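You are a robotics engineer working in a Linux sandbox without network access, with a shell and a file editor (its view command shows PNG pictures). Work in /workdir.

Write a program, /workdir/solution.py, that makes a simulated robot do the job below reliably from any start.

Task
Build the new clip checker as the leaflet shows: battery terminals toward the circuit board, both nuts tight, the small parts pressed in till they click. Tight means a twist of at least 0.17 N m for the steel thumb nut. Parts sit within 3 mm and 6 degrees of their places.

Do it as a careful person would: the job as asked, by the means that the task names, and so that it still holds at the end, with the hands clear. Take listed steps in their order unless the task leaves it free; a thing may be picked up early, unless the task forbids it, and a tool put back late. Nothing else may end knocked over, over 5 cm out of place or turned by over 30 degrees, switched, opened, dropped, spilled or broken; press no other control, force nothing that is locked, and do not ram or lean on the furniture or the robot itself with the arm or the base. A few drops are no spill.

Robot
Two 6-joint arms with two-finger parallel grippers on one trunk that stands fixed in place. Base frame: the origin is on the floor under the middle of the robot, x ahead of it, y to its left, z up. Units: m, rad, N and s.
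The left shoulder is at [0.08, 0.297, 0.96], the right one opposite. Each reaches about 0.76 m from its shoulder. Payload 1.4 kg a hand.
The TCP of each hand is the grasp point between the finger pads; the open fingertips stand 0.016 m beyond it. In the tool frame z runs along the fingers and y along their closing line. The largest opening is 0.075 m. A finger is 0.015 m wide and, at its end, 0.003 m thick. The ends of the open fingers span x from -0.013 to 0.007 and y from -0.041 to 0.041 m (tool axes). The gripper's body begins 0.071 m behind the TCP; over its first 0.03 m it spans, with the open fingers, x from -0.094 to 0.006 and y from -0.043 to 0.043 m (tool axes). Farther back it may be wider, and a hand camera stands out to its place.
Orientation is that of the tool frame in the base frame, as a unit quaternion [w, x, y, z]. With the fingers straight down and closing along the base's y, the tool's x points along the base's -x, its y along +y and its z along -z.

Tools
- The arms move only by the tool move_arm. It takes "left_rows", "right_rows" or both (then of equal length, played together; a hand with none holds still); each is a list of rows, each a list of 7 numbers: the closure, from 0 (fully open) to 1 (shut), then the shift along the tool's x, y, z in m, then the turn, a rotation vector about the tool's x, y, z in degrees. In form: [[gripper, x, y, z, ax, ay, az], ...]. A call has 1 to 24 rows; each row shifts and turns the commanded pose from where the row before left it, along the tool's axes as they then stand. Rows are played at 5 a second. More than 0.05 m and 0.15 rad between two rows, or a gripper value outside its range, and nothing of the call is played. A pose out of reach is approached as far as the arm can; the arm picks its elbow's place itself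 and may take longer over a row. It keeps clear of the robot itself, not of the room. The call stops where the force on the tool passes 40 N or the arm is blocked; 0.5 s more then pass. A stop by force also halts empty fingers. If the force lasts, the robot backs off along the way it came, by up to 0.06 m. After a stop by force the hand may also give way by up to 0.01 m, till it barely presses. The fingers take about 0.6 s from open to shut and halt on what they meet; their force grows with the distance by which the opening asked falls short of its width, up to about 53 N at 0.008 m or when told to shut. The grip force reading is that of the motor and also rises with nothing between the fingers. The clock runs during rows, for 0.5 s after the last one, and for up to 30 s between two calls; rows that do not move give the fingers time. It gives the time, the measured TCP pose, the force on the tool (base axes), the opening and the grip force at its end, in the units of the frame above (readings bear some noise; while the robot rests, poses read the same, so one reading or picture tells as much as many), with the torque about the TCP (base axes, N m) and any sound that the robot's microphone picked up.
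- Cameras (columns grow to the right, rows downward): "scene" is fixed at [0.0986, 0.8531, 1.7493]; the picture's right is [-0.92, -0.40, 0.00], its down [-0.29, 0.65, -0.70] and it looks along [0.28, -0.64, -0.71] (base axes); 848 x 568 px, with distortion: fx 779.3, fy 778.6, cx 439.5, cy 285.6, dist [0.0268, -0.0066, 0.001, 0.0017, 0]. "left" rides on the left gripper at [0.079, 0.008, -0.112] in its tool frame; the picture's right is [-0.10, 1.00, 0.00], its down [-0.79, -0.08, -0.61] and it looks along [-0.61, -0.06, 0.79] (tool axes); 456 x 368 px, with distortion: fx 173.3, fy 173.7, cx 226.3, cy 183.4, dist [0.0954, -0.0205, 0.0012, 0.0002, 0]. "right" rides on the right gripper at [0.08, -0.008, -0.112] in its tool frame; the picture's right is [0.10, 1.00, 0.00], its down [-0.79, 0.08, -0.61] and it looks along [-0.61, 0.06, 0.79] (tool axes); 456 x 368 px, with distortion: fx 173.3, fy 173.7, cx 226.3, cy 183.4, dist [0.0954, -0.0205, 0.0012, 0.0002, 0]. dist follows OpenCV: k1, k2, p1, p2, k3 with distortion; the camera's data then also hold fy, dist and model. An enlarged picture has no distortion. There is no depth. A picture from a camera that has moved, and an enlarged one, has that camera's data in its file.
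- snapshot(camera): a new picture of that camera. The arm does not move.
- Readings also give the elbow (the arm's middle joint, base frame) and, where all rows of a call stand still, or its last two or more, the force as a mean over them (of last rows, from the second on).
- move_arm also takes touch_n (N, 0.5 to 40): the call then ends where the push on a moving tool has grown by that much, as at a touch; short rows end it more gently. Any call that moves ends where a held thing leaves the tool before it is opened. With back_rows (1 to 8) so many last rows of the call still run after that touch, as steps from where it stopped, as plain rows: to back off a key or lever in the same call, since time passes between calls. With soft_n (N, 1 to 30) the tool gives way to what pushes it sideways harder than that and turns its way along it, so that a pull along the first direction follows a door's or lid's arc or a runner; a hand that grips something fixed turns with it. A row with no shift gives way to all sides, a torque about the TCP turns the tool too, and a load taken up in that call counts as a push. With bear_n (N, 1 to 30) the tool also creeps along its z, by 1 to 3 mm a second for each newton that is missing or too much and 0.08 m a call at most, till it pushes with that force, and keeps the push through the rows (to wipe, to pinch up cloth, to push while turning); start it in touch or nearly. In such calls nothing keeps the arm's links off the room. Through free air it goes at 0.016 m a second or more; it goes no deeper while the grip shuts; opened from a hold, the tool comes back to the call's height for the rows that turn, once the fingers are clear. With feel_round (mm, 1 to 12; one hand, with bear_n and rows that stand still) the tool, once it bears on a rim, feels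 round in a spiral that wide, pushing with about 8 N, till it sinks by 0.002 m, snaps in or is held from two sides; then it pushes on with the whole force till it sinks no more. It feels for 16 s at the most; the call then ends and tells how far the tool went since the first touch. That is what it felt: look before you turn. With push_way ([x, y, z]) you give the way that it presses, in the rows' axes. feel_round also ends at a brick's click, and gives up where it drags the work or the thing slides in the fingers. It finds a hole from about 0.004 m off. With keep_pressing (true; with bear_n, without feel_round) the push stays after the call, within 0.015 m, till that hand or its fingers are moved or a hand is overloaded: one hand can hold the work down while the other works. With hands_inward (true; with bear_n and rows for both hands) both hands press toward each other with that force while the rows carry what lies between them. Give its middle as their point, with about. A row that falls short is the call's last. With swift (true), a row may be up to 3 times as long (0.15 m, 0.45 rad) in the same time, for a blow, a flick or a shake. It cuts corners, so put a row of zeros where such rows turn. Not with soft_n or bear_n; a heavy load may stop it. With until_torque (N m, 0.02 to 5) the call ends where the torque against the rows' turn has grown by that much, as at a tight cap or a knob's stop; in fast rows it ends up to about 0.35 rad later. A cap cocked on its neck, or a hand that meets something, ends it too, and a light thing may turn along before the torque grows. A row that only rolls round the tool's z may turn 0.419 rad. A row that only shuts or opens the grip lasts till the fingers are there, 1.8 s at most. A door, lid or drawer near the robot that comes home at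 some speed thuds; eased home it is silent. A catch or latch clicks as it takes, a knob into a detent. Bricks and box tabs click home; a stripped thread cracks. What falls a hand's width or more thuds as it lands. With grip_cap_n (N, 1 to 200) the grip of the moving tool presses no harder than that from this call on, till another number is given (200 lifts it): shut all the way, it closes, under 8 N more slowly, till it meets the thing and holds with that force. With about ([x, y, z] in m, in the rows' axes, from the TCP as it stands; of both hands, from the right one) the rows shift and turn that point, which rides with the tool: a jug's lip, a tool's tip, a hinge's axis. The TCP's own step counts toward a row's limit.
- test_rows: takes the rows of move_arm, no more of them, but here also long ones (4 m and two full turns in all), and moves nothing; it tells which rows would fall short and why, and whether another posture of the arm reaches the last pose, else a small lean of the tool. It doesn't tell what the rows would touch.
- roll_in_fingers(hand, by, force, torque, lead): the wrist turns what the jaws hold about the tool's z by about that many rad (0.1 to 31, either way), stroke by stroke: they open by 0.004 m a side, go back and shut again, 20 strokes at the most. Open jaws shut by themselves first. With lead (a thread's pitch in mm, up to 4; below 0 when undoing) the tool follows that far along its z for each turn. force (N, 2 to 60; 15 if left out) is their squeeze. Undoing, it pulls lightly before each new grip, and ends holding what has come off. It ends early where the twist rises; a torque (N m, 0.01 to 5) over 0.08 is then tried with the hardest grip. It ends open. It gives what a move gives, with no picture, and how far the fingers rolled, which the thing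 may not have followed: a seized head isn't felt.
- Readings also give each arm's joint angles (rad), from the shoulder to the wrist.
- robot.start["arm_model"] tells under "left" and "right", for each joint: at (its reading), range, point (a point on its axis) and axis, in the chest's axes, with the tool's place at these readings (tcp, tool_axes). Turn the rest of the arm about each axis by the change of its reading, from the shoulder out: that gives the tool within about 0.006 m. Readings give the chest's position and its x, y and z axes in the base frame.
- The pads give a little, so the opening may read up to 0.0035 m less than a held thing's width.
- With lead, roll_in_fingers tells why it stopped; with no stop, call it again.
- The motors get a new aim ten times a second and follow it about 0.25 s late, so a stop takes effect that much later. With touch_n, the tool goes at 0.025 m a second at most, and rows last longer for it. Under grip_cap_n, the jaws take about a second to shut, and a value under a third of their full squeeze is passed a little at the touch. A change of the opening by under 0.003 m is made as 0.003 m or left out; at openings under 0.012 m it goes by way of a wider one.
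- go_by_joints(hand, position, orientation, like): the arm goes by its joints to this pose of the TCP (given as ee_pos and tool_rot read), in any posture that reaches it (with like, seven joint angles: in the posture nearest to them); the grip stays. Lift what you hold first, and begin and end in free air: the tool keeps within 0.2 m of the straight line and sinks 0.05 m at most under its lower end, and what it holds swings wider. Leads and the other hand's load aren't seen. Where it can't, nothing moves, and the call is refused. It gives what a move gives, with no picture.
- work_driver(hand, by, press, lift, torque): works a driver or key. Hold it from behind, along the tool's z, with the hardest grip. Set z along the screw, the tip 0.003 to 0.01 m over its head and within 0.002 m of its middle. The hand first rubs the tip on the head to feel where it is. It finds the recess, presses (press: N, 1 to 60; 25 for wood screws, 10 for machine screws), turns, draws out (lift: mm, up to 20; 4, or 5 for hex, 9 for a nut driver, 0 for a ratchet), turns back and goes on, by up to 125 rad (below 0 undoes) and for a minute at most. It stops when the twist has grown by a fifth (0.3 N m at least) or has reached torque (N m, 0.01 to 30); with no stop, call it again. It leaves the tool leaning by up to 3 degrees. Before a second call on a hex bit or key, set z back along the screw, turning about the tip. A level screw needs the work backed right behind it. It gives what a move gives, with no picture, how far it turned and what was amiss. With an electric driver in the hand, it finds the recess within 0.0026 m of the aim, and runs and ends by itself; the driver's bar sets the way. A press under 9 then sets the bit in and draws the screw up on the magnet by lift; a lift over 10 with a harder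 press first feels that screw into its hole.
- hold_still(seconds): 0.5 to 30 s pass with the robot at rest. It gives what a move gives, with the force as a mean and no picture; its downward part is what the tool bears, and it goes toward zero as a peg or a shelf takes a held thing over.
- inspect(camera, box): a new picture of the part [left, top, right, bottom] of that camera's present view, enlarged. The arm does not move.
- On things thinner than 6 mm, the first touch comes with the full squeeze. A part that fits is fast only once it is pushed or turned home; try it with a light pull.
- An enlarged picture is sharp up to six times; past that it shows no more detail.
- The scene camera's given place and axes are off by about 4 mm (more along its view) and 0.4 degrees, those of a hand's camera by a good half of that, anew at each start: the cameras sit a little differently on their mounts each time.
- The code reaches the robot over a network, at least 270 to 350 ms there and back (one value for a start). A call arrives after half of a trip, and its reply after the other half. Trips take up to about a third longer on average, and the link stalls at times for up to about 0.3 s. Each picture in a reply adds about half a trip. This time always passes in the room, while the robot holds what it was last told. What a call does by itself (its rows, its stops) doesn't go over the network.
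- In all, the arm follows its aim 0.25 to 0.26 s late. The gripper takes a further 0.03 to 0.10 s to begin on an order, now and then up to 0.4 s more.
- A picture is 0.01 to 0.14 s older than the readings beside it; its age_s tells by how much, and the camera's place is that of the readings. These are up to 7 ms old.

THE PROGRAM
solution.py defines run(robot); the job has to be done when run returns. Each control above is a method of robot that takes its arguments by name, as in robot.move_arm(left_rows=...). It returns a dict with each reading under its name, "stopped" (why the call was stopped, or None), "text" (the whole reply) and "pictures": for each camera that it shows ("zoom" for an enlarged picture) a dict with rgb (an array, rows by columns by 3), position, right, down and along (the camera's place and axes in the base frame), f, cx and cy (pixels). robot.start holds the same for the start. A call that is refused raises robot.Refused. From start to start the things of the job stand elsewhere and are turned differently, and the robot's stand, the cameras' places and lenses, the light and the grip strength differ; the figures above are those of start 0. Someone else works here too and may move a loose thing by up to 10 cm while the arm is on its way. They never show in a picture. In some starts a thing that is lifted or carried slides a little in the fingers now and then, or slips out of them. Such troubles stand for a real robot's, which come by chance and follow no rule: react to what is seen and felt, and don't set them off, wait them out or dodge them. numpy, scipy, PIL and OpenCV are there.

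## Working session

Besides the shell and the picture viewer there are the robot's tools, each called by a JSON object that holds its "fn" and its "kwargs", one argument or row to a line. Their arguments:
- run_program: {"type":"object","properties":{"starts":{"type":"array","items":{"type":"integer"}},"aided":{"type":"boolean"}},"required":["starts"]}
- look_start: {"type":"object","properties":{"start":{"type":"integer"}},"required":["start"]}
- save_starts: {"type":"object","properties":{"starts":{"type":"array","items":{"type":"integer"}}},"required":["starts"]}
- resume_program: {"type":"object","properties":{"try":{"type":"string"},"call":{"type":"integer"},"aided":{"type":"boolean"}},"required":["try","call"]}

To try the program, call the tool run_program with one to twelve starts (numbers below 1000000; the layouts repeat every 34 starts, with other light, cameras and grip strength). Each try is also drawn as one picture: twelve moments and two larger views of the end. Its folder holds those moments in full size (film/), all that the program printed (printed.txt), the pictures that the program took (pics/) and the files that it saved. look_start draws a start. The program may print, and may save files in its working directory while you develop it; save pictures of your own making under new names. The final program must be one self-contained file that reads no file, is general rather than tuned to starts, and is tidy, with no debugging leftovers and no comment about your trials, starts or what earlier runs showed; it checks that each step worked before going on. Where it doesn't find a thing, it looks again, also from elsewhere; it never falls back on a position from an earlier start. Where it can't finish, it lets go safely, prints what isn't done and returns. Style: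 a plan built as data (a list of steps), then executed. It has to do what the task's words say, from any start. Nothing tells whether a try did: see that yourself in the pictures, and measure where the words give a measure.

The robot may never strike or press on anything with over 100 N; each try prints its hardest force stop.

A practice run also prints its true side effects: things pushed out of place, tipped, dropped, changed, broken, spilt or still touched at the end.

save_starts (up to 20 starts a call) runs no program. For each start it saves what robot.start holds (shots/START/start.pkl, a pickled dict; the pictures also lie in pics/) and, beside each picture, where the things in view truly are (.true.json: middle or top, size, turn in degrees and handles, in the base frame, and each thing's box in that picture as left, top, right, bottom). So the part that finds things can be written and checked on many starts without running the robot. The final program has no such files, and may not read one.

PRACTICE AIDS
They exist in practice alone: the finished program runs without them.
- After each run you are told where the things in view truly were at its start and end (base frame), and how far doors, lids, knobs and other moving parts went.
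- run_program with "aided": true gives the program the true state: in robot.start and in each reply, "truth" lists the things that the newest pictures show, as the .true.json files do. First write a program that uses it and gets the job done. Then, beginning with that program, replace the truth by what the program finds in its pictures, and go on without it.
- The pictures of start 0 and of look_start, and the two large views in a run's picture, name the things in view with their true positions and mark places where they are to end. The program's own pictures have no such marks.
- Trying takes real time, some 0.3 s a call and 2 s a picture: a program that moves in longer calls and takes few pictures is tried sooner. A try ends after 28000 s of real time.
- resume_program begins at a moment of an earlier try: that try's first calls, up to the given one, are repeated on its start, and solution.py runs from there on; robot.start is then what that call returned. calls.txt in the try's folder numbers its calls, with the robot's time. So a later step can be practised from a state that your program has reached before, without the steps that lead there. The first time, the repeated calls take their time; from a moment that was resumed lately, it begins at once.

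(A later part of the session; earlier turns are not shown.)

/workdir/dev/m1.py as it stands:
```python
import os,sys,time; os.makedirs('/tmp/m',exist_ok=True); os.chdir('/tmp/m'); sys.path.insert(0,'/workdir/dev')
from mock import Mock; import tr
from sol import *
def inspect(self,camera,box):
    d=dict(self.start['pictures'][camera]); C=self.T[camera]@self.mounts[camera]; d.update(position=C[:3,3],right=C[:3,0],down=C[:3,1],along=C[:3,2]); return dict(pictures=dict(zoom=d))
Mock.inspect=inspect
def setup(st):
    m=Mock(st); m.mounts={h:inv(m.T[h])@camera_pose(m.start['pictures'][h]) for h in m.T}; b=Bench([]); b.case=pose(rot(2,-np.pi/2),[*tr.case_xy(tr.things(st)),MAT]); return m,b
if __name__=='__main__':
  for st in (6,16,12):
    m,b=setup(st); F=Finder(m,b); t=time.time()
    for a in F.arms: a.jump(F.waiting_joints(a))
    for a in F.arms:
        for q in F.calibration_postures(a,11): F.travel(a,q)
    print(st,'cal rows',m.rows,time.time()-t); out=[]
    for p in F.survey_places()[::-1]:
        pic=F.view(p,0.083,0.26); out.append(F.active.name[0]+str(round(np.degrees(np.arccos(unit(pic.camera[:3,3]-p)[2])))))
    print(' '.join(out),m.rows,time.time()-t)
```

```bash
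cd /workdir; df -h . | tail -1; du -sh runs; mkdir -p cache_old; mv cache/[0-9]*.pkl cache_old/
```

```text
/dev/vda        252G  3.7G   78G   5% /
2.0G	runs
```

{"fn": "run_program", "kwargs": {
  "starts": [0,1,4,8,10,11,13,16,17]
}}

```text
start 0: the simulator could not run this start; take another

start 1: the program ran to its end; ended at 3628 s after 1652 calls; force stops 0; side effects: none; picture: runs/028_start1/film.png
truly, at the start (base frame, m): ballast block middle [0.239, -0.073, 0.753], turned 37.0 degrees; block battery middle [0.485, -0.082, 0.758], turned -179.0 degrees; circuit board middle [0.578, -0.037, 0.757], turned 34.0 degrees; checker panel middle [0.472, 0.213, 0.757], turned 0.0 degrees; plug-in relay middle [0.519, -0.195, 0.759], turned -10.0 degrees; buzzer middle [0.353, -0.129, 0.758], turned 144.0 degrees; test nest middle [0.297, 0.199, 0.761], turned 92.0 degrees; rocker unit middle [0.361, 0.063, 0.759], turned -136.0 degrees; test key top middle [0.268, 0.107, 0.758], turned -20.0 degrees; orange lamp lens middle [0.283, -0.145, 0.757], turned 151.0 degrees; green lamp lens middle [0.584, -0.252, 0.747], turned 131.0 degrees; red lamp lens middle [0.398, -0.167, 0.757], turned -23.0 degrees; steel thumb nut middle [0.491, 0.299, 0.747], turned 174.0 degrees; steel thumb nut middle [0.346, 0.171, 0.757], turned 126.0 degrees; folded blue t-shirt middle [0.397, -0.349, 0.77], turned -89.0 degrees; folded green t-shirt middle [0.403, -0.344, 0.75], turned -91.0 degrees
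truly, at the end (base frame, m): ballast block middle [0.482, 0.064, 0.762], turned -90.0 degrees; block battery middle [0.43, 0.064, 0.762], turned -90.0 degrees; circuit board middle [0.457, -0.001, 0.769], turned -90.0 degrees; checker panel middle [0.458, 0.03, 0.795], turned -90.0 degrees; plug-in relay middle [0.478, -0.015, 0.771], turned 91.0 degrees; buzzer middle [0.443, -0.015, 0.77], turned 177.0 degrees; test nest middle [0.476, 0.055, 0.804], turned 89.0 degrees; rocker unit middle [0.421, 0.065, 0.801], turned -90.0 degrees; test key top middle [0.415, 0.011, 0.801], turned -112.0 degrees; orange lamp lens middle [0.497, 0.011, 0.802], turned -11.0 degrees; green lamp lens middle [0.47, 0.008, 0.801], turned -45.0 degrees; red lamp lens middle [0.442, 0.008, 0.801], turned -85.0 degrees; steel thumb nut middle [0.469, -0.04, 0.799], turned -22.0 degrees; steel thumb nut middle [0.469, 0.1, 0.799], turned 43.0 degrees; sample box right lid wing middle [0.302, 0.683, 0.741], turned to 0.0 degrees (shut 90.0, open 0.0); sample box lid flap middle [0.402, 0.591, 0.741], turned to 0.0 degrees (shut 90.0, open 0.0)
truly, parts that move: sample box lid flap turns from 90 (shut) to 0 (open) degrees: 0 at the start, 0 to 0 on the way, 0 at the end; sample box right lid wing turns from 90 (shut) to 0 (open) degrees: 0 at the start, 0 to 0 on the way, 0 at the end
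battery: the fingers do not get round the battery
orange lens: the orange lens does not show where it was put
failed

start 4: the program ran to its end; ended at 4086 s after 1798 calls; force stops 0; side effects: none; picture: runs/028_start4/film.png
truly, at the start (base frame, m): ballast block middle [0.536, -0.11, 0.748], turned 94.0 degrees; block battery middle [0.363, -0.13, 0.758], turned -98.0 degrees; circuit board middle [0.447, -0.058, 0.759], turned -90.0 degrees; checker panel middle [0.442, 0.24, 0.757], turned -174.0 degrees; plug-in relay middle [0.193, 0.181, 0.749], turned 176.0 degrees; buzzer middle [0.221, -0.142, 0.758], turned -76.0 degrees; test nest middle [0.237, 0.344, 0.757], turned 105.0 degrees; rocker unit middle [0.54, 0.082, 0.751], turned 16.0 degrees; test key top middle [0.301, -0.136, 0.758], turned -93.0 degrees; orange lamp lens middle [0.225, 0.115, 0.757], turned 144.0 degrees; green lamp lens middle [0.197, 0.24, 0.749], turned 19.0 degrees; red lamp lens middle [0.577, 0.058, 0.747], turned -140.0 degrees; steel thumb nut middle [0.285, 0.15, 0.757], turned 65.0 degrees; steel thumb nut middle [0.265, -0.042, 0.757], turned -42.0 degrees; assembly board middle [0.362, 0.08, 0.751], turned -90.0 degrees; checker case middle [0.407, 0.08, 0.777], turned -90.0 degrees
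truly, at the end (base frame, m): ballast block middle [0.432, 0.114, 0.762], turned 90.0 degrees; block battery middle [0.381, 0.113, 0.762], turned -90.0 degrees; circuit board middle [0.408, 0.048, 0.769], turned -90.0 degrees; checker panel middle [0.408, 0.079, 0.795], turned -90.0 degrees; plug-in relay middle [0.429, 0.034, 0.771], turned -90.0 degrees; test nest middle [0.426, 0.104, 0.804], turned -90.0 degrees; rocker unit middle [0.371, 0.114, 0.802], turned 90.0 degrees; test key top middle [0.365, 0.06, 0.801], turned -117.0 degrees; orange lamp lens middle [0.448, 0.057, 0.801], turned -45.0 degrees; green lamp lens middle [0.42, 0.057, 0.801], turned -40.0 degrees; red lamp lens middle [0.392, 0.057, 0.801], turned -39.0 degrees; steel thumb nut middle [0.42, 0.149, 0.799], turned 153.0 degrees; steel thumb nut middle [0.42, 0.009, 0.799], turned 157.0 degrees; orange t-shirt middle [0.361, 0.451, 0.77], its own corners (two of the hem, then the upper outer ends) [[0.307, 0.433, 0.741], [0.319, 0.496, 0.741], [0.348, 0.547, 0.741], [0.407, 0.429, 0.745]], the middle of its top edge [0.35, 0.504, 0.771], 21% lying open; sample box lid flap middle [0.352, 0.641, 0.741], turned to 0.0 degrees (shut 90.0, open 0.0); sample box right lid wing middle [0.252, 0.733, 0.741], turned to 0.0 degrees (shut 90.0, open 0.0)
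truly, parts that move: sample box lid flap turns from 90 (shut) to 0 (open) degrees: 0 at the start, 0 to 0 on the way, 0 at the end; sample box right lid wing turns from 90 (shut) to 0 (open) degrees: 0 at the start, 0 to 0 on the way, 0 at the end
panel: the case does not show where it was
green lens: there is no room to put the green lens down
green lens: the green lens is not where it was
green lens: the green lens has moved
green lens: the fingers do not get round the green lens

start 8: the simulator could not run this start; take another

start 10: the program ran to its end; ended at 3082 s after 1381 calls; force stops 0; side effects: none; picture: runs/028_start10/film.png
truly, at the start (base frame, m): ballast block middle [0.526, -0.239, 0.754], turned 123.0 degrees; block battery middle [0.415, -0.171, 0.758], turned 113.0 degrees; circuit board middle [0.538, -0.134, 0.756], turned 23.0 degrees; checker panel middle [0.422, 0.163, 0.757], turned 0.0 degrees; plug-in relay middle [0.298, -0.217, 0.759], turned -25.0 degrees; buzzer middle [0.273, -0.107, 0.758], turned -149.0 degrees; test nest middle [0.287, -0.025, 0.761], turned -104.0 degrees; rocker unit middle [0.535, 0.088, 0.747], turned 96.0 degrees; test key top middle [0.251, -0.187, 0.758], turned 138.0 degrees; orange lamp lens middle [0.196, -0.098, 0.747], turned 155.0 degrees; green lamp lens middle [0.229, 0.002, 0.757], turned -160.0 degrees; red lamp lens middle [0.295, -0.168, 0.757], turned -4.0 degrees; steel thumb nut middle [0.313, 0.13, 0.757], turned -11.0 degrees; steel thumb nut middle [0.248, 0.269, 0.747], turned 124.0 degrees; checker case middle [0.407, -0.02, 0.777], turned -90.0 degrees; assembly board middle [0.362, -0.02, 0.751], turned -90.0 degrees
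truly, at the end (base frame, m): ballast block middle [0.432, 0.015, 0.762], turned -90.0 degrees; block battery middle [0.38, 0.014, 0.762], turned -90.0 degrees; circuit board middle [0.407, -0.051, 0.769], turned -90.0 degrees; checker panel middle [0.407, -0.019, 0.795], turned -90.0 degrees; plug-in relay middle [0.428, -0.065, 0.771], turned 91.0 degrees; buzzer middle [0.393, -0.065, 0.77], turned -119.0 degrees; test nest middle [0.287, -0.025, 0.761], turned -104.0 degrees; rocker unit middle [0.404, -0.034, 0.808], turned 27.0 degrees; test key top middle [0.364, -0.038, 0.801], turned -76.0 degrees; orange lamp lens middle [0.196, -0.098, 0.747], turned 155.0 degrees; green lamp lens middle [0.229, 0.002, 0.757], turned -160.0 degrees; red lamp lens middle [0.296, -0.168, 0.757], turned -4.0 degrees; steel thumb nut middle [0.419, 0.05, 0.799], turned -23.0 degrees; steel thumb nut middle [0.419, -0.09, 0.799], turned 57.0 degrees; folded blue t-shirt middle [0.347, -0.399, 0.77], turned -89.0 degrees; orange t-shirt middle [0.361, 0.351, 0.77], its own corners (two of the hem, then the upper outer ends) [[0.307, 0.333, 0.741], [0.319, 0.396, 0.741], [0.348, 0.447, 0.741], [0.407, 0.329, 0.745]], the middle of its top edge [0.35, 0.404, 0.771], 21% lying open
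truly, parts that move: sample box lid flap turns from 90 (shut) to 0 (open) degrees: 0 at the start, 0 to 0 on the way, 0 at the end; sample box lid turns from 90 (shut) to 0 (open) degrees: 0 at the start, 0 to 0 on the way, 0 at the end
rocker: the case does not show where it was
rocker: the rocker does not show where it was put
solution.py:1234: RuntimeWarning: invalid value encountered in scalar divide
  trace_fit(part.name, part.kind.shape, ways[0], pictures, 'lead', name, 'ways', np.array([w.worth / ways[0].worth for w in ways[1:4]]), 'rivals', {p.name: round(float(f[0].share), 2) for p, f in fits.items() if p is not part})  # dev
failed

start 11: the simulator could not run this start; take another

start 13: the program ran to its end; ended at 1416 s after 552 calls; force stops 0; side effects: none; picture: runs/028_start13/film.png
truly, at the start (base frame, m): ballast block middle [0.256, 0.064, 0.758], turned 23.0 degrees; block battery middle [0.227, -0.079, 0.758], turned -18.0 degrees; circuit board middle [0.447, -0.058, 0.759], turned -90.0 degrees; checker panel middle [0.506, 0.269, 0.757], turned -26.0 degrees; plug-in relay middle [0.534, -0.013, 0.747], turned -6.0 degrees; buzzer middle [0.191, -0.031, 0.748], turned -124.0 degrees; test nest middle [0.301, 0.008, 0.761], turned -45.0 degrees; rocker unit middle [0.285, 0.247, 0.759], turned -144.0 degrees; test key top middle [0.549, 0.148, 0.748], turned -169.0 degrees; orange lamp lens middle [0.308, 0.072, 0.757], turned -160.0 degrees; green lamp lens middle [0.222, 0.162, 0.757], turned 151.0 degrees; red lamp lens middle [0.306, 0.141, 0.757], turned -98.0 degrees; steel thumb nut middle [0.244, 0.222, 0.757], turned 176.0 degrees; steel thumb nut middle [0.313, 0.188, 0.757], turned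 -116.0 degrees; assembly board middle [0.362, 0.08, 0.751], turned -90.0 degrees; orange t-shirt middle [0.361, 0.451, 0.77], its own corners (two of the hem, then the upper outer ends) [[0.307, 0.433, 0.741], [0.319, 0.496, 0.741], [0.348, 0.547, 0.741], [0.407, 0.429, 0.745]], the middle of its top edge [0.35, 0.504, 0.771], 21% lying open
truly, at the end (base frame, m): ballast block middle [0.432, 0.114, 0.762], turned -90.0 degrees; circuit board middle [0.447, -0.058, 0.759], turned -90.0 degrees; checker panel middle [0.506, 0.269, 0.757], turned -26.0 degrees; plug-in relay middle [0.534, -0.013, 0.747], turned -6.0 degrees; buzzer middle [0.191, -0.031, 0.748], turned -124.0 degrees; test nest middle [0.301, 0.008, 0.761], turned -45.0 degrees; rocker unit middle [0.285, 0.247, 0.759], turned -144.0 degrees; orange lamp lens middle [0.308, 0.072, 0.757], turned -160.0 degrees; green lamp lens middle [0.222, 0.162, 0.757], turned 151.0 degrees; red lamp lens middle [0.306, 0.141, 0.757], turned -98.0 degrees; steel thumb nut middle [0.244, 0.222, 0.757], turned 176.0 degrees; steel thumb nut middle [0.313, 0.188, 0.757], turned -116.0 degrees; orange t-shirt middle [0.361, 0.451, 0.77], its own corners (two of the hem, then the upper outer ends) [[0.307, 0.433, 0.741], [0.319, 0.496, 0.741], [0.348, 0.547, 0.741], [0.407, 0.429, 0.745]], the middle of its top edge [0.35, 0.504, 0.771], 21% lying open; sample box lid flap middle [0.352, 0.641, 0.741], turned to 0.0 degrees (shut 90.0, open 0.0); sample box lid middle [0.352, 0.736, 0.741], turned to 0.0 degrees (shut 90.0, open 0.0); folded blue t-shirt middle [0.347, -0.299, 0.77], turned -89.0 degrees
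truly, parts that move: sample box lid flap turns from 90 (shut) to 0 (open) degrees: 0 at the start, 0 to 0 on the way, 0 at the end; sample box lid turns from 90 (shut) to 0 (open) degrees: 0 at the start, 0 to 0 on the way, 0 at the end
ballast: the ballast is not held as planned
failed

start 16: the simulator could not run this start; take another

start 17: the program ran to its end; ended at 2207 s after 947 calls; force stops 75, the hardest at 40 N; side effects: none; picture: runs/028_start17/film.png
truly, at the start (base frame, m): ballast block middle [0.306, -0.05, 0.757], turned 71.0 degrees; block battery middle [0.484, -0.163, 0.758], turned 179.0 degrees; circuit board middle [0.547, -0.108, 0.759], turned -90.0 degrees; checker panel middle [0.519, 0.228, 0.757], turned 174.0 degrees; plug-in relay middle [0.286, 0.003, 0.747], turned -168.0 degrees; buzzer middle [0.365, -0.083, 0.758], turned 63.0 degrees; test nest middle [0.318, 0.291, 0.758], turned -66.0 degrees; rocker unit middle [0.456, -0.097, 0.759], turned 163.0 degrees; test key top middle [0.364, 0.309, 0.749], turned -170.0 degrees; orange lamp lens middle [0.53, -0.182, 0.757], turned 32.0 degrees; green lamp lens middle [0.414, 0.22, 0.757], turned -80.0 degrees; red lamp lens middle [0.344, -0.161, 0.757], turned 45.0 degrees; steel thumb nut middle [0.417, 0.023, 0.757], turned 150.0 degrees; steel thumb nut middle [0.421, -0.03, 0.757], turned 171.0 degrees; folded blue t-shirt middle [0.447, -0.349, 0.77], turned -89.0 degrees; orange t-shirt middle [0.461, 0.401, 0.77], its own corners (two of the hem, then the upper outer ends) [[0.407, 0.383, 0.741], [0.419, 0.446, 0.741], [0.448, 0.497, 0.741], [0.507, 0.379, 0.745]], the middle of its top edge [0.45, 0.454, 0.771], 21% lying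 open
truly, at the end (base frame, m): ballast block middle [0.533, 0.064, 0.762], turned -90.0 degrees; block battery middle [0.481, 0.063, 0.762], turned -90.0 degrees; circuit board middle [0.508, -0.001, 0.769], turned -90.0 degrees; checker panel middle [0.523, 0.222, 0.757], turned 173.0 degrees; plug-in relay middle [0.529, -0.015, 0.771], turned -90.0 degrees; buzzer middle [0.494, -0.015, 0.77], turned 171.0 degrees; test nest middle [0.318, 0.293, 0.757], turned -70.0 degrees; rocker unit middle [0.456, -0.097, 0.759], turned 163.0 degrees; test key top middle [0.364, 0.309, 0.749], turned -170.0 degrees; orange lamp lens middle [0.531, -0.181, 0.757], turned 32.0 degrees; green lamp lens middle [0.414, 0.22, 0.757], turned -80.0 degrees; red lamp lens middle [0.345, -0.161, 0.757], turned 45.0 degrees; steel thumb nut middle [0.362, -0.003, 0.757], turned 158.0 degrees; steel thumb nut middle [0.421, -0.03, 0.757], turned 171.0 degrees; checker case middle [0.508, 0.03, 0.777], turned -90.0 degrees; assembly board middle [0.462, 0.03, 0.751], turned -90.0 degrees
truly, parts that move: sample box right lid wing turns from 90 (shut) to 0 (open) degrees: 0 at the start, 0 to 0 on the way, 0 at the end; sample box lid flap turns from 90 (shut) to 0 (open) degrees: 0 at the start, 0 to 0 on the way, 0 at the end
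buzzer: the fingers do not get round the buzzer
buzzer: the fingers do not get round the buzzer
buzzer: the case does not show where it was
buzzer: the case does not show where it was
relay: the fingers do not get round the relay
relay: the fingers do not get round the relay
relay: the case does not show where it was
panel: the case does not show where it was
failed
```

```bash
cd /workdir; for d in runs/028_*; do echo "== $d"; grep -h 'TROUBLE\|DONE\|missing \[.\+\]\|Error\|Hopeless\|TEXT' $d/log.txt | grep -v 'snap\|torque grew' | cut -c1-170 | head -20; grep STEP $d/log.txt | tail -1; done
```

```text
== runs/028_start0
== runs/028_start1
[485s c177] TROUBLE the fingers do not get round the battery
[3217s c1487]   TEXT ['stops so far: 1', 'stopped in row 3 (right hand): the arm was blocked (hand on something outside); the commanded pose is now the measured one'] sto
[3218s c1488]   TEXT ['stops so far: 1'] None
[3220s c1489]   TEXT ['stops so far: 1'] None
[3223s c1490]   TEXT ['stops so far: 1'] None
[3228s c1492]   TEXT ['stops so far: 1'] None
[3231s c1494]   TEXT ['stops so far: 1'] None
[3235s c1495]   TEXT ['stops so far: 1'] None
[3237s c1496]   TEXT ['stops so far: 1'] None
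[3239s c1497]   TEXT ['stops so far: 1'] None
[3239s c1498] TROUBLE the orange lens does not show where it was put
[3244s c1499]   TEXT ['stops so far: 1'] None
[3249s c1501]   TEXT ['stops so far: 1'] None
[3253s c1503]   TEXT ['stops so far: 1'] None
[3257s c1505]   TEXT ['stops so far: 1'] None
[3261s c1507]   TEXT ['stops so far: 1'] None
[3266s c1509]   TEXT ['stops so far: 1'] None
[3272s c1511]   TEXT ['stops so far: 1'] None
[3277s c1512]   TEXT ['stops so far: 1'] None
[3278s c1513]   TEXT ['stops so far: 1'] None
[3124s c1443] STEP 13 orange lens cpu 240.2663 real 6500.0085
== runs/028_start10
[2564s c1166] TROUBLE the case does not show where it was
[2610s c1192] TROUBLE the rocker does not show where it was put
[2745s c1250] missing ['rocker']
[3063s c1378] missing ['rocker']
    raise Hopeless(f'the {part.name} is nowhere to be seen')
<run_path>.Hopeless: the rocker is nowhere to be seen
[2402s c1090] STEP 9 rocker cpu 198.3174 real 4956.2776
== runs/028_start11
== runs/028_start13
[735s c309] TROUBLE the ballast is not held as planned
[864s c361] missing ['ballast']
[1404s c550] missing ['ballast']
    raise Hopeless(f'the {part.name} is nowhere to be seen')
<run_path>.Hopeless: the ballast is nowhere to be seen
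[563s c217] STEP 1 ballast cpu 137.9638 real 1391.4586
== runs/028_start16
[495s c176] STEP 0 battery cpu 90.9942 real 661.027
== runs/028_start17
[766s c268] missing ['nut']
[1272s c531] TROUBLE the fingers do not get round the buzzer
[1335s c554] TROUBLE the fingers do not get round the buzzer
[1441s c600] TROUBLE the case does not show where it was
[1552s c656] TROUBLE the case does not show where it was
[1705s c723] TROUBLE the fingers do not get round the relay
[1760s c744] TROUBLE the fingers do not get round the relay
[1871s c800]   TEXT ['stops so far: 1', 'stopped in row 3 (left hand): the arm was blocked (hand on something outside); the commanded pose is now the measured one'] stopp
[1873s c801]   TEXT ['stops so far: 1'] None
[1875s c802]   TEXT ['stops so far: 1'] None
[1878s c803]   TEXT ['stops so far: 1'] None
[1882s c805]   TEXT ['stops so far: 1'] None
[1889s c807]   TEXT ['stops so far: 1'] None
[1892s c808]   TEXT ['stops so far: 1'] None
[1898s c809]   TEXT ['stops so far: 1'] None
[1901s c810]   TEXT ['stops so far: 1'] None
[1902s c811]   TEXT ['stops so far: 1'] None
[1907s c813]   TEXT ['stops so far: 1'] None
[1909s c814]   TEXT ['stops so far: 1'] None
[1909s c815] TROUBLE the case does not show where it was
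[1967s c849] STEP 5 panel cpu 226.0342 real 3852.2715
== runs/028_start4
[1142s c506] TROUBLE the case does not show where it was
[2646s c1172]   TEXT ['heard: pop'] None
[3321s c1480] TROUBLE there is no room to put the green lens down
[3381s c1497] TROUBLE the green lens is not where it was
[3446s c1518] TROUBLE the green lens has moved
[3692s c1626] TROUBLE the fingers do not get round the green lens
[4080s c1797] DONE cpu 343.8166 real 7598.3836
[3862s c1702] STEP 13 orange lens cpu 329.9194 real 7316.3152
== runs/028_start8
```

```bash
cd /workdir; for s in 0 8 11 16; do echo "== $s"; ls runs/028_start$s; tail -2 runs/028_start$s/log.txt | cut -c1-200; cat runs/028_start$s/printed.txt 2>/dev/null | tail -3; done; dmesg 2>/dev/null | tail -5; cat /sys/fs/cgroup/memory.events /sys/fs/cgroup/memory.peak 2>/dev/null; free -m
```

```text
== 0
fits
log.txt
pics
printed.txt
seen
solution.py
[522s c179] lead battery 0.35 [ 626.46 -161.3   754.89]
[547s c187] fit18 battery pics [74, 75] share 0.28 len 340 at [ 628.1 -160.5  743.6] tilt 161.6 lead battery ways [] rivals {}
== 8
fits
log.txt
pics
printed.txt
seen
solution.py
[512s c181] fit17 buzzer pics [72, 73] share 0.70 len 99 at [ 593.  -127.3  744.9] tilt 90.9 lead buzzer ways [0.87 0.38 0.35] rivals {}
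[512s c181] lead battery 0.50 [667.35 -78.21 752.52]
== 11
fits
log.txt
pics
printed.txt
seen
solution.py
[478s c169] lead nut 0.40 [583.93 304.64 751.83]
[509s c177] fit18 nut pics [74, 75, 76] share 0.30 len 202 at [586.3 294.8 755.6] tilt 88.0 lead nut ways [0.17] rivals {}
== 16
fits
log.txt
pics
printed.txt
seen
solution.py
state
[526s c189] fit20 held battery pics [78] share 0.55 len 338 at [397.5   6.5 799.3] tilt 179.0 moved [-0.04  0.11  0.12 -0.92 -0.09 -0.41] opening 0.0253
[526s c190] fit21 case pics [79] share 0.51 len 1570 at [420.2 -26.3 749.5] tilt 0.8 moved [-0.79  0.67 -0.21  0.78  0.1   0.04]
               total        used        free      shared  buff/cache   available
Mem:            3984         379        2885          13         951        3605
Swap:              0           0           0
```

```bash
cd /workdir; for s in 1 4 10 17; do echo "== $s"; grep -h 'STEP\|lowered\|snap\|pop\| press 2[48]\| press [34][0-9]\|measure\|TROUBLE' runs/028_start$s/log.txt | sed -e 's/cpu.*//' -e 's/pics \[[0-9, ]*\]//' -e 's/ at \[[^]]*\]//' -e 's/ lag .*//' -e "s/TEXT .'heard://" -e 's/ c[0-9]*\]/]/' | cut -c1-110 | tr -s ' ' | awk '/STEP/{printf "\n"} {printf "%s; ", $0}' | cut -c1-900; echo; done
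```

```text
== 1

[461s] STEP 0 battery ; [485s] TROUBLE the fingers do not get round the battery; [580s] lowered 4.7064 miss [ 1.21 -1.26 4.71]; [605s] lowered 2.6503 miss [0.39 0.18 2.65]; [622s] fit30 measure battery share 0.50 len 241 tilt 3.6 off [ 0.49 -1.08 -1.22 3.57 0.26 -0.01]; [683s] lowered -2.2858 miss [ 0.49 -0.62 -2.29]; [701s] fit39 measure battery share 0.50 len 341 tilt 1.9 off [ 0.66 -0.87 -0.34 -1.51 1.18 0.79]; 
[701s] STEP 1 ballast ; [779s] lowered -3.3206 miss [-0.65 -2.27 -3.32]; [800s] fit48 measure ballast share 0.45 len 377 tilt 1.8 off [-0.19 -0.63 0.22 0.55 -1.68 -0.2 ]; 
[800s] STEP 2 circuit board ; [947s] lowered -0.4435 miss [ 0.65 1.41 -0.44]; [962s] fit61 measure circuit board share 0.48 len 1046 tilt 0.6 off [-0.55 0.65 0.01 0.17 0.54 -0.03]; 
[962s] STEP 3 buzzer ; [1042s] lowered 0.5484 miss [ 0.7 -1. 0.55]; [1046s] snap'] None; 
[1053s] STEP 4 relay ; [1124s] lowered -1.4669 miss [ 0.69 -0.52 -1.47]; [1135s] press 24 [-3.13 -2.23 -8.08] [-0.37 0.66 0.03] F [ 0.2 1.2 24.4]; [1136s] press 28 [ -4.71 -3.27 -12.39] [-0.75 1.12 0.09] F [-2.3 -0.9 27.7]; [1160s] fit76 measure relay share 0.74 len 88 tilt 0.1 off [-0.04 -0.02 -0.18 -0.06 0.06 0.27]; [1204s] snap'] None; 
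[1211s] STEP 5 panel ; [1300s] lowered -0.3806 miss [ 0.28 -0.69 -0.38]; [1314s] fit86 measure panel share 0.54 len 2389 tilt 0.1 off [ 0.99 0.55 1.45 -0.01 -0.13 -0.37]; 
[1314s] STEP 6 nut ; [1378s] lowered 6.1251 miss [1.61 0.03 6.13]; [1403s] lowered 5.341 miss [1.16 0.39 5.34]; [1434s] lowered -0.9109 miss [-1.09 -0.03 -0.91]; [1447s] fit99 measure nut share 0.53 len 218 tilt 0.7 off [-0.86 0.01 0.53 0.72 -0.18 0. ]; [1829s] TEXT ['stopped in row 17 (left hand): the torque grew by the amount asked; the commanded pose is now; [1844s] TEXT ['stopped in row 7 (left hand): the torque grew by the amount asked; the commanded pose is now ; [1860s] fit118 measure nut share 0.54 len 213 tilt 1.2 off [-0.41 -0.6 0.32 1.09 -0.38 -0. ]; 
[1860s] STEP 7 nut ; [1943s] lowered 1.4867 miss [ 0.05 -0.76 1.49]; [1962s] fit127 measure nut share 0.52 len 198 tilt 0.7 off [-0.6 -0.79 0.54 0.56 -0.44 -0. ]; [2359s] TEXT ['stopped in row 14 (right hand): the torque grew by the amount asked; the commanded pose is no; [2372s] TEXT ['stopped in row 7 (right hand): the torque grew by the amount asked; the commanded pose is now; [2394s] fit146 measure nut share 0.57 len 205 tilt 0.5 off [-0.56 -0.73 0.7 0.46 0.23 0. ]; 
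[2394s] STEP 8 key top ; [2463s] lowered -0.7605 miss [ 0.27 -0.7 -0.76]; [2468s] snap'] None; 
[2475s] STEP 9 rocker ; [2538s] lowered 2.1091 miss [ 0.53 -0.16 2.11]; [2549s] press 24 [-5.12 -1. -7.01] [-0.34 1.19 -0.22] F [ 2.8 -1.9 22.5]; [2550s] press 28 [-6.07 -1.65 -8.08] [-0.24 1.29 -0.32] F [ 1.4 -1.5 27.3]; [2564s] fit161 measure rocker share 0.47 len 206 tilt 1.1 off [ 0.2 0.36 -0.49 -0.99 0.35 -0.45]; [2600s] snap'] None; 
[2606s] STEP 10 nest ; [2680s] lowered -0.9104 miss [-0.1 -0.54 -0.91]; [2689s] snap'] None; 
[2695s] STEP 11 red lens ; [2894s] lowered 2.0704 miss [-0.34 -1.54 2.07]; [2902s] snap'] None; 
[2909s] STEP 12 green lens ; [3111s] lowered -0.2579 miss [ 0.62 0.34 -0.26]; [3118s] snap'] None; 
[3124s] STEP 13 orange lens ; [3204s] lowered -1.1867 miss [ 0.97 -0.29 -1.19]; [3214s] press 24 [ -1.97 -1.08 -13.06] [-1.62 -0.75 0.63] F [-4.1 -0.3 25. ]; [3217s] TEXT ['stops so far: 1', 'stopped in row 3 (right hand): the arm was blocked (hand on something outs; [3239s] fit205 measure orange lens share 0.29 len 72 tilt 6.5 off [-0.54 -1.15 -2.2 5.69 -3.24 -0. ]; [3239s] TROUBLE the orange lens does not show where it was put; 

== 4

[494s] STEP 0 battery ; [558s] lowered 3.1086 miss [-0.3 -0.18 3.11]; [585s] lowered -0.6776 miss [ 1.36 1.6 -0.68]; [605s] fit28 measure battery share 0.61 len 334 tilt 4.1 off [ 0.13 -1.03 -0.97 4.07 0.25 -0.29]; [662s] lowered -1.7941 miss [ 0.61 -0.14 -1.79]; [677s] fit37 measure battery share 0.59 len 349 tilt 1.6 off [ 1.65 -1.04 -0.34 -1.36 0.74 0.31]; 
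[677s] STEP 1 ballast ; [760s] lowered 0.2394 miss [-1.75 1.74 0.24]; [782s] fit46 measure ballast share 0.48 len 305 tilt 0.6 off [ 0.99 -0.88 0.5 0. -0.64 -0.18]; 
[782s] STEP 2 circuit board ; [855s] lowered -0.0585 miss [-0.45 0.07 -0.06]; [879s] fit55 measure circuit board share 0.54 len 1011 tilt 0.0 off [-0.72 -0.39 -0.19 -0.02 -0.01 -0.05]; 
[879s] STEP 3 buzzer ; [940s] lowered 0.9672 miss [ 0.62 -0.55 0.97]; [951s] press 24 [-0.02 1.82 -4.06] [ 1.46 -0.49 -0.64] F [ 0.7 -1. 23.2]; [953s] snap'] None; [953s] press 28 [-1.79 3.32 -6.28] [ 2.08 -0.45 -0.96] F [-1.5 -1.5 26.4]; 
[960s] STEP 4 relay ; [1011s] lowered 4.7757 miss [ 0.51 -0.92 4.78]; [1030s] lowered 5.2846 miss [ 0.74 -0.09 5.28]; [1050s] lowered 2.8686 miss [-0.5 0.2 2.87]; [1061s] snap'] None; [1061s] press 24 [-5.53 5.04 -5.99] [1.77 1.23 0.06] F [ 1. 0.4 23.3]; 
[1068s] STEP 5 panel ; [1142s] TROUBLE the case does not show where it was; [1244s] lowered 1.5649 miss [ 0.06 -0.62 1.56]; [1259s] fit85 measure panel share 0.60 len 2645 tilt 0.6 off [ 0.48 -0.03 -2.17 -0.38 0.42 0.01]; 
[1259s] STEP 6 nut ; [1316s] lowered 5.9342 miss [ 0.26 -0.47 5.93]; [1337s] lowered 5.242 miss [1.15 0.82 5.24]; [1360s] lowered 5.1074 miss [0.47 1.52 5.11]; [1381s] lowered 5.7781 miss [ 0.21 -1.37 5.78]; [1409s] lowered -0.368 miss [ 0.19 -0.17 -0.37]; [1422s] fit102 measure nut share 0.66 len 219 tilt 0.2 off [-0.76 0.41 0.72 0.02 -0.24 -0. ]; [1814s] TEXT ['stopped in row 10 (left hand): the torque grew by the amount asked; the commanded pose is now; [1828s] TEXT ['stopped in row 5 (left hand): the torque grew by the amount asked; the commanded pose is now ; [1843s] fit122 measure nut share 0.64 len 215 tilt 0.9 off [-0.57 -0.26 0.53 0.57 -0.68 -0. ]; 
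[1843s] STEP 7 nut ; [1915s] lowered 0.8161 miss [-0.83 0.99 0.82]; [1928s] fit131 measure nut share 0.55 len 216 tilt 0.9 off [-0.93 -0.06 1.25 0.84 0.22 -0. ]; [2311s] TEXT ['stopped in row 13 (left hand): the torque grew by the amount asked; the commanded pose is now; [2326s] TEXT ['stopped in row 4 (left hand): the torque grew by the amount asked; the commanded pose is now ; [2345s] fit150 measure nut share 0.60 len 201 tilt 1.4 off [-0.47 0.97 0.17 -0.27 1.33 0. ]; 
[2345s] STEP 8 key top ; [2472s] lowered -0.538 miss [-0.33 -0.86 -0.54]; [2478s] snap'] None; 
[2484s] STEP 9 rocker ; [2635s] lowered -0.7586 miss [-0.08 -1.07 -0.76]; [2644s] snap'] None; [2646s] pop'] None; 
[2651s] STEP 10 nest ; [2789s] lowered -2.57 miss [ 0.5 -0.3 -2.57]; [2799s] press 24 [ 0.69 0.57 -6.22] [ 0.73 -0.49 -0.25] F [ 0. 0. 24.9]; [2801s] press 28 [-0.18 2.38 -7.54] [ 0.91 -0.25 -0.24] F [-0.5 0. 27.9]; [2816s] fit183 measure nest share 0.63 len 193 tilt 1.3 off [ 0.14 -0.26 -0.52 -1.07 0.7 -0.18]; [2845s] snap'] None; 
[2851s] STEP 11 red lens ; [2984s] lowered 1.5085 miss [-0.51 0.12 1.51]; [2992s] snap'] None; 
[2998s] STEP 12 green lens ; [3321s] TROUBLE there is no room to put the green lens down; [3381s] TROUBLE the green lens is not where it was; [3446s] TROUBLE the green lens has moved; [3692s] TROUBLE the fingers do not get round the green lens; [3846s] lowered 1.9534 miss [-0.57 -0.34 1.95]; [3855s] snap'] None; 
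[3862s] STEP 13 orange lens ; [4063s] lowered 1.2795 miss [-0.18 -0.3 1.28]; [4074s] snap'] None; [4074s] press 24 [-0.77 1.34 -3.93] [0.91 0.01 0.05] F [ 0.3 -0.6 23.7]; 

== 10

[460s] STEP 0 battery ; [531s] lowered 1.874 miss [-1.37 0.6 1.87]; [556s] fit26 measure battery share 0.47 len 341 tilt 0.9 off [ 0.08 -0.81 -0.78 0.06 0.88 -0.12]; 
[556s] STEP 1 ballast ; [635s] lowered -1.0624 miss [-0.36 -0.18 -1.06]; [653s] fit35 measure ballast share 0.44 len 307 tilt 1.1 off [ 0.76 -0.6 -0.08 -1.1 0.03 0.08]; 
[653s] STEP 2 circuit board ; [734s] lowered -0.4583 miss [ 0.72 -0.19 -0.46]; [749s] fit44 measure circuit board share 0.52 len 1023 tilt 0.5 off [-0.73 -0.5 -0.43 -0.31 0.41 -0.07]; 
[749s] STEP 3 buzzer ; [827s] lowered 1.5315 miss [-0.11 -0.95 1.53]; [837s] snap'] None; [837s] press 24 [-3.13 2.81 -7.19] [ 0.5 0.07 -0.09] F [-1. -0.1 22.1]; 
[844s] STEP 4 relay ; [915s] lowered -1.5095 miss [-0.43 0.68 -1.51]; [925s] press 24 [-3.29 -0.96 -7.08] [-0.34 0.52 0.05] F [ 2.7 4. 23.2]; [927s] press 28 [-3.58 -0.97 -7.9 ] [-0.43 0.65 0.18] F [-0.9 0.2 26.3]; [947s] fit59 measure relay share 0.67 len 99 tilt 0.5 off [ 0.17 0.44 0.24 -0.33 -0.36 0.76]; [978s] snap'] None; 
[984s] STEP 5 panel ; [1063s] lowered 16.1932 miss [ 0.5 -0.26 16.19]; [1102s] lowered -0.6106 miss [ 0.31 0.26 -0.61]; [1117s] fit71 measure panel share 0.61 len 2313 tilt 0.8 off [-0.36 -0.09 0.92 -0.26 -0.8 0. ]; 
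[1117s] STEP 6 nut ; [1182s] lowered 1.5799 miss [ 0.46 -0.52 1.58]; [1196s] fit80 measure nut share 0.64 len 218 tilt 0.4 off [ 0.61 0.78 1.05 0.26 0.26 -0. ]; [1582s] TEXT ['stopped in row 14 (left hand): the torque grew by the amount asked; the commanded pose is now; [1594s] TEXT ['stopped in row 4 (left hand): the torque grew by the amount asked; the commanded pose is now ; [1610s] fit99 measure nut share 0.61 len 215 tilt 0.8 off [ 0.82 -0.12 0.57 0.7 -0.39 -0. ]; 
[1610s] STEP 7 nut ; [1825s] lowered 6.4837 miss [1.05 0.53 6.48]; [1844s] lowered 6.9105 miss [2.06 1.81 6.91]; [1868s] lowered 5.5969 miss [-0.62 1.09 5.6 ]; [1892s] lowered 0.4395 miss [-0.12 -0.35 0.44]; [1910s] fit122 measure nut share 0.48 len 207 tilt 1.0 off [0.77 0.12 0.5 1. 0.18 0. ]; [2293s] TEXT ['stopped in row 12 (right hand): the torque grew by the amount asked; the commanded pose is no; [2305s] TEXT ['stopped in row 4 (right hand): the torque grew by the amount asked; the commanded pose is now; [2327s] fit141 measure nut share 0.57 len 207 tilt 0.6 off [ 0.73 0.14 -0. 0.59 0.08 -0. ]; 
[2327s] STEP 8 key top ; [2391s] lowered -0.9722 miss [ 1.17 -1.34 -0.97]; [2396s] snap'] None; 
[2402s] STEP 9 rocker ; [2546s] lowered 2.374 miss [-0.46 -0.9 2.37]; [2555s] press 24 [-4.55 -0.46 -2.58] [ 0.1 1.19 -0.36] F [ 0.2 0.7 10. ]; [2556s] press 28 [-4.55 -0.46 -2.58] [ 0.1 1.19 -0.36] F [ 0.3 0.5 10. ]; [2564s] TROUBLE the case does not show where it was; [2610s] fit162 measure rocker share 0.28 len 178 tilt 3.6 off [-1.21 0.57 -4.34 3.28 -1.37 -0.01]; [2610s] TROUBLE the rocker does not show where it was put; 

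== 17

[766s] STEP 0 battery ; [844s] lowered 4.7132 miss [ 1.27 -0.92 4.71]; [870s] lowered 6.3101 miss [2.32 1.82 6.31]; [896s] lowered 4.8625 miss [-1.73 3.37 4.86]; [919s] lowered 2.2355 miss [ 0.5 -1.06 2.24]; [941s] fit36 measure battery share 0.56 len 359 tilt 0.5 off [ 0.99 -0.59 0.62 -0.38 0.29 0.06]; 
[941s] STEP 1 ballast ; [1102s] lowered -0.1919 miss [ 0.51 -0.62 -0.19]; [1126s] fit49 measure ballast share 0.54 len 325 tilt 0.6 off [ 0.35 -0.88 0.13 0.52 -0.27 0.08]; 
[1126s] STEP 2 circuit board ; [1212s] lowered 1.1785 miss [1.34 0.93 1.18]; [1230s] fit58 measure circuit board share 0.37 len 990 tilt 0.2 off [ 0.1 0.52 -0.19 0.18 0.05 0.27]; 
[1230s] STEP 3 buzzer ; [1272s] TROUBLE the fingers do not get round the buzzer; [1335s] TROUBLE the fingers do not get round the buzzer; [1441s] TROUBLE the case does not show where it was; [1532s] lowered 1.9045 miss [0.15 1.12 1.9 ]; [1542s] press 24 [-5.55 -1.54 -7.09] [-0.66 1.33 0.15] F [ 3.6 1.3 25.3]; [1544s] press 28 [ -7.15 -3.12 -12.74] [-0.95 1.81 0.16] F [-0.1 1.2 27.1]; [1552s] TROUBLE the case does not show where it was; [1591s] snap'] None; 
[1598s] STEP 4 relay ; [1705s] TROUBLE the fingers do not get round the relay; [1760s] TROUBLE the fingers do not get round the relay; [1860s] lowered -0.3043 miss [ 0.18 -0.65 -0.3 ]; [1871s] TEXT ['stops so far: 1', 'stopped in row 3 (left hand): the arm was blocked (hand on something outsi; [1902s] fit92 measure relay share 0.69 len 80 tilt 0.2 off [-0.22 -0.46 -0.03 -0.1 -0.17 0.71]; [1909s] TROUBLE the case does not show where it was; [1960s] press 24 [-5.64 -0.7 -8.65] [-0.57 1.38 0.38] F [-2. -1.2 23.8]; [1962s] snap', 'stops so far: 2', 'stopped in row 3 (right hand): the arm was blocked (hand on something ou; 
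[1967s] STEP 5 panel ; [2027s] TEXT ['stops so far: 3, the hardest at 40 N', 'stopped in row 2 (left hand): the force on the tool p; [2032s] TEXT ['stops so far: 4, the hardest at 40 N', 'stopped in row 8 (left hand): the force on the tool p; [2032s] TROUBLE the case does not show where it was; [2034s] TEXT ['stops so far: 5, the hardest at 40 N', 'stopped in row 5 (left hand): the force on the tool p; [2036s] TEXT ['stops so far: 6, the hardest at 40 N', 'stopped in row 7 (left hand): the force on the tool p; [2039s] TEXT ['stops so far: 7, the hardest at 40 N', 'stopped in row 6 (left hand): the force on the tool p; [2041s] TEXT ['stops so far: 8, the hardest at 40 N', 'stopped in row 5 (left hand): the force on the tool p; [2043s] TEXT ['stops so far: 9, the hardest at 40 N', 'stopped in row 7 (left hand): the force on the tool p; [2046s] TEXT ['stops so far: 10, the hardest at 40 N',
```

```bash
cd /workdir; cat > dev/lg.sh <<'E'
#!/bin/bash
# lg.sh RUN t0 t1 : compact log between two sim times
awk -v a=$2 -v b=$3 '{t=substr($1,2)+0} t>=a && t<=b' /workdir/runs/$1/log.txt | grep -v "TEXT \['stops so far: [0-9]*\(, the hardest at [0-9]* N\)\?'\] None" | { if [ -z "$4" ]; then grep -v '    lower '; else cat; fi; } | sed -e 's/ c[0-9]*\]/]/' -e 's/ pics//' -e 's/ opening 0\.0/ o/' -e "s/'\] stopped.*//" | tr -s ' ' | cut -c1-${W:-175}
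E
chmod +x dev/lg.sh; dev/lg.sh 028_start10 2480 2612
```

```text
[2488s] fit151 sight rocker [198] share 0.74 len 167 at [298.1 144.7 756.5] tilt 89.7 moved [ 0.75 0.43 -0.7 -0.23 0.17 0.34]
[2488s] ROUTE rocker left cost 3.9752 [0.9 0.94 2.13 0. ] direct True lean 35.0 o38 tip [ 0. -0.9 1.53]
[2498s] fit152 sight rocker [199] share 0.70 len 168 at [298. 146.6 758.1] tilt 91.9 moved [-0.07 1.84 0.89 2.07 0. -0.11]
[2511s] at grip: miss [-0.67 -0.73 -0.27 -0.1 -0.06 -0.06] F [-0.3 -1.6 -0.4]
[2514s] shut: opening 21.0 of 22.0 moved [-0.83 0.49 0.3 0.18 0.18 -0.04] grip force 45.4
[2517s] fit153 held rocker [200] share 0.67 len 162 at [299.6 144.5 796.3] tilt 89.2 moved [ 0.01 0.16 0.69 -0.11 -2.51 0. ] o21
[2517s] give True [371.19 13.65 801.7 ] tilt 0.0 lean 52.4922 o38 q [ 0.99 0.45 2.21 -0.16 2.3 0.74]
[2526s] fit154 held rocker [201] share 0.69 len 164 at [370. 9. 842.1] tilt 0.3 moved [-0.02 0.02 0.02 -0.22 -0.27 0.01] o21
[2526s] fit155 case [202] share 0.59 len 1883 at [408.7 -19.7 751.1] tilt 0.4 moved [ 0.7 1.77 1.38 -0.17 0.4 0.08]
[2532s] fit156 held rocker [203] share 0.67 len 162 at [370.6 15.4 814.4] tilt 0.6 moved [ 0.01 -0.02 -0.01 0.17 -0.02 0.1 ] o21
[2532s] fit157 case [204] share 0.66 len 1485 at [409.1 -19.7 750.4] tilt 0.6 moved [1.05 1.82 0.71 0.11 0.63 0. ]
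[2546s] lowered 2.374 miss [-0.46 -0.9 2.37]
[2550s] press 8 [-4.3 -0.72 -1.54] [ 0.14 1.11 -0.33] F [0.5 2. 3.8] lag [-0. 0.03 0.03 0.07 -0.05 -0.01]
[2552s] press 12 [-5.36 -0.91 -2.56] [ 0.15 1.24 -0.49] F [ 0.9 -0.5 9.4] lag [-0.01 0.06 0.05 0.1 -0.08 -0.01]
[2553s] press 16 [-4.64 -0.46 -2.49] [ 0.09 1.19 -0.37] F [-1. -0.1 10.6] lag [-0. 0.09 0.06 0.14 -0.11 -0.01]
[2554s] press 20 [-4.55 -0.46 -2.58] [ 0.1 1.19 -0.36] F [ 0.5 -0.6 10.2] lag [-0. 0.11 0.07 0.18 -0.14 -0.01]
[2555s] press 24 [-4.55 -0.46 -2.58] [ 0.1 1.19 -0.36] F [ 0.2 0.7 10. ] lag [-0. 0.13 0.09 0.22 -0.17 -0.01]
[2556s] press 28 [-4.55 -0.46 -2.58] [ 0.1 1.19 -0.36] F [ 0.3 0.5 10. ] lag [-0. 0.15 0.1 0.27 -0.2 -0.01]
[2564s] fit158 case [205] share 0.00 len 0 at [408. -21.5 749.7] tilt 0.0 moved [0. 0. 0. 0. 0. 0.]
[2564s] TROUBLE the case does not show where it was
[2571s] fit159 case [206] share 0.60 len 2914 at [408.3 -19.2 750.1] tilt 0.2 moved [ 0.24 2.27 0.41 -0.1 0.2 -0.02]
[2601s] fit160 case [207] share 0.58 len 2929 at [406.9 -21.6 750.4] tilt 0.3 moved [-1.15 -0.07 0.69 -0.21 0.16 -0.3 ]
[2610s] fit161 case [208] share 0.59 len 1409 at [407.9 -21.4 750.7] tilt 0.4 moved [-0.1 0.12 1. -0.29 -0.22 -0.42]
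[2610s] fit162 measure rocker [207, 208] share 0.28 len 178 at [371.8 14.9 797.4] tilt 3.6 off [-1.21 0.57 -4.34 3.28 -1.37 -0.01]
[2610s] TROUBLE the rocker does not show where it was put
```

```bash
cd /workdir; dev/lg.sh 028_start17 1967 2036; echo; dev/lg.sh 028_start17 1230 1275;  dev/lg.sh 028_start17 1385 1442
```

```text
[1967s] STEP 5 panel cpu 226.0342 real 3852.2715
[1967s] ROUTE panel left cost 2.1457 [1.4 0.42 0.32 0. ] direct True lean 0.0013 o517 tip [-22. 18. 6.]
[1991s] fit95 sight panel [191] share 0.65 len 2396 at [507.2 233.9 748.4] tilt 0.3 moved [ 2.21 -0.76 -1.31 0.27 -0.04 -0.01]
[2002s] at grip: miss [-0.17 0.2 -0.55 -0.03 0.07 -0.1 ] F [-3.6 1.1 -0.5]
[2004s] shut: opening 35.1 of 35.7 moved [ 0.17 -0.14 -0.24 -0.03 -0.07 0.1 ] grip force 50.1
[2007s] fit96 held panel [192] share 0.60 len 2285 at [510.3 233.2 787. ] tilt 0.8 moved [ 0.75 -0.1 0.07 0.07 0.11 0.08] o351
[2007s] give True [495.97 33.45 787.7 ] tilt 0.0 lean 0.1357 o517 q [0.43 1.03 0.95 1.09 1.56 2.01]
[2016s] fit97 held panel [193] share 0.60 len 2282 at [493.4 34.6 813.9] tilt 1.2 moved [-0.04 -0.03 -0.22 0.04 -0.12 -0.03] o351
[2016s] fit98 case [194] share 0.00 len 0 at [496. 33.5 749.7] tilt 0.0 moved [0. 0. 0. 0. 0. 0.]
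[2027s] TEXT ['stops so far: 3, the hardest at 40 N', 'stopped in row 2 (left hand): the force on the tool passed its limit at 40 N (the readings are from after the stop); the
[2032s] TEXT ['stops so far: 4, the hardest at 40 N', 'stopped in row 8 (left hand): the force on the tool passed its limit at 40 N (the readings are from after the stop); the
[2032s] TROUBLE the case does not show where it was
[2034s] TEXT ['stops so far: 5, the hardest at 40 N', 'stopped in row 5 (left hand): the force on the tool passed its limit at 40 N (the readings are from after the stop); the
[2036s] TEXT ['stops so far: 6, the hardest at 40 N', 'stopped in row 7 (left hand): the force on the tool passed its limit at 40 N (the readings are from after the stop); the

[1230s] fit57 case [145] share 0.41 len 3287 at [496.5 32.8 747.8] tilt 0.5 moved [ 0.56 -0.66 -1.9 0.15 0.46 -0.09]
[1230s] fit58 measure circuit board [144, 145] share 0.37 len 990 at [496.8 2.4 759.5] tilt 0.2 off [ 0.1 0.52 -0.19 0.18 0.05 0.27]
[1230s] STEP 3 buzzer cpu 187.8483 real 2540.9227
[1230s] ROUTE buzzer left cost 1.647 [0.08 1.35 0.22 0. ] direct True lean 9.9994 o32 tip [-3.62 0. 0.12]
[1254s] fit59 sight buzzer [146] share 0.70 len 100 at [353.8 -84.8 759.9] tilt 1.2 moved [ 3.76 -2.18 2.24 -1.14 0.32 -0.76]
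[1268s] at grip: miss [ 0.95 1.36 -3.16 0.13 -0.14 0.04] F [ 2.8 -5.5 -0.5]
[1272s] TROUBLE the fingers do not get round the buzzer
[1389s] at grip: miss [-0.35 0.14 -2.27 0. 0.04 0.05] F [ 2.4 -0.1 -1.5]
[1391s] shut: opening 14.5 of 16.0 moved [-0.49 -0.46 -1.9 -0.11 0.23 -0.02] grip force 50.0
[1395s] fit64 held buzzer [155] share 0.59 len 85 at [355. -78. 786.2] tilt 0.9 moved [-2.28 0.18 -1.09 -0.03 0.07 0.1 ] o145
[1395s] give True [482.62 -11.39 771.56] tilt 3.0 lean 17.0723 o32 q [ 0.59 0.97 1.14 0.67 1.5 -0.17]
[1406s] fit65 held buzzer [156] share 0.48 len 82 at [485.4 -12. 806.8] tilt 5.7 moved [ 0.14 -0.06 -0.21 0.36 2.66 -0.19] o145
[1406s] fit66 case [157] share 0.24 len 2735 at [495.1 34.2 746. ] tilt 0.5 moved [-0.83 0.78 -3.71 -0.46 0.15 0.05]
[1441s] TROUBLE the case does not show where it was
```

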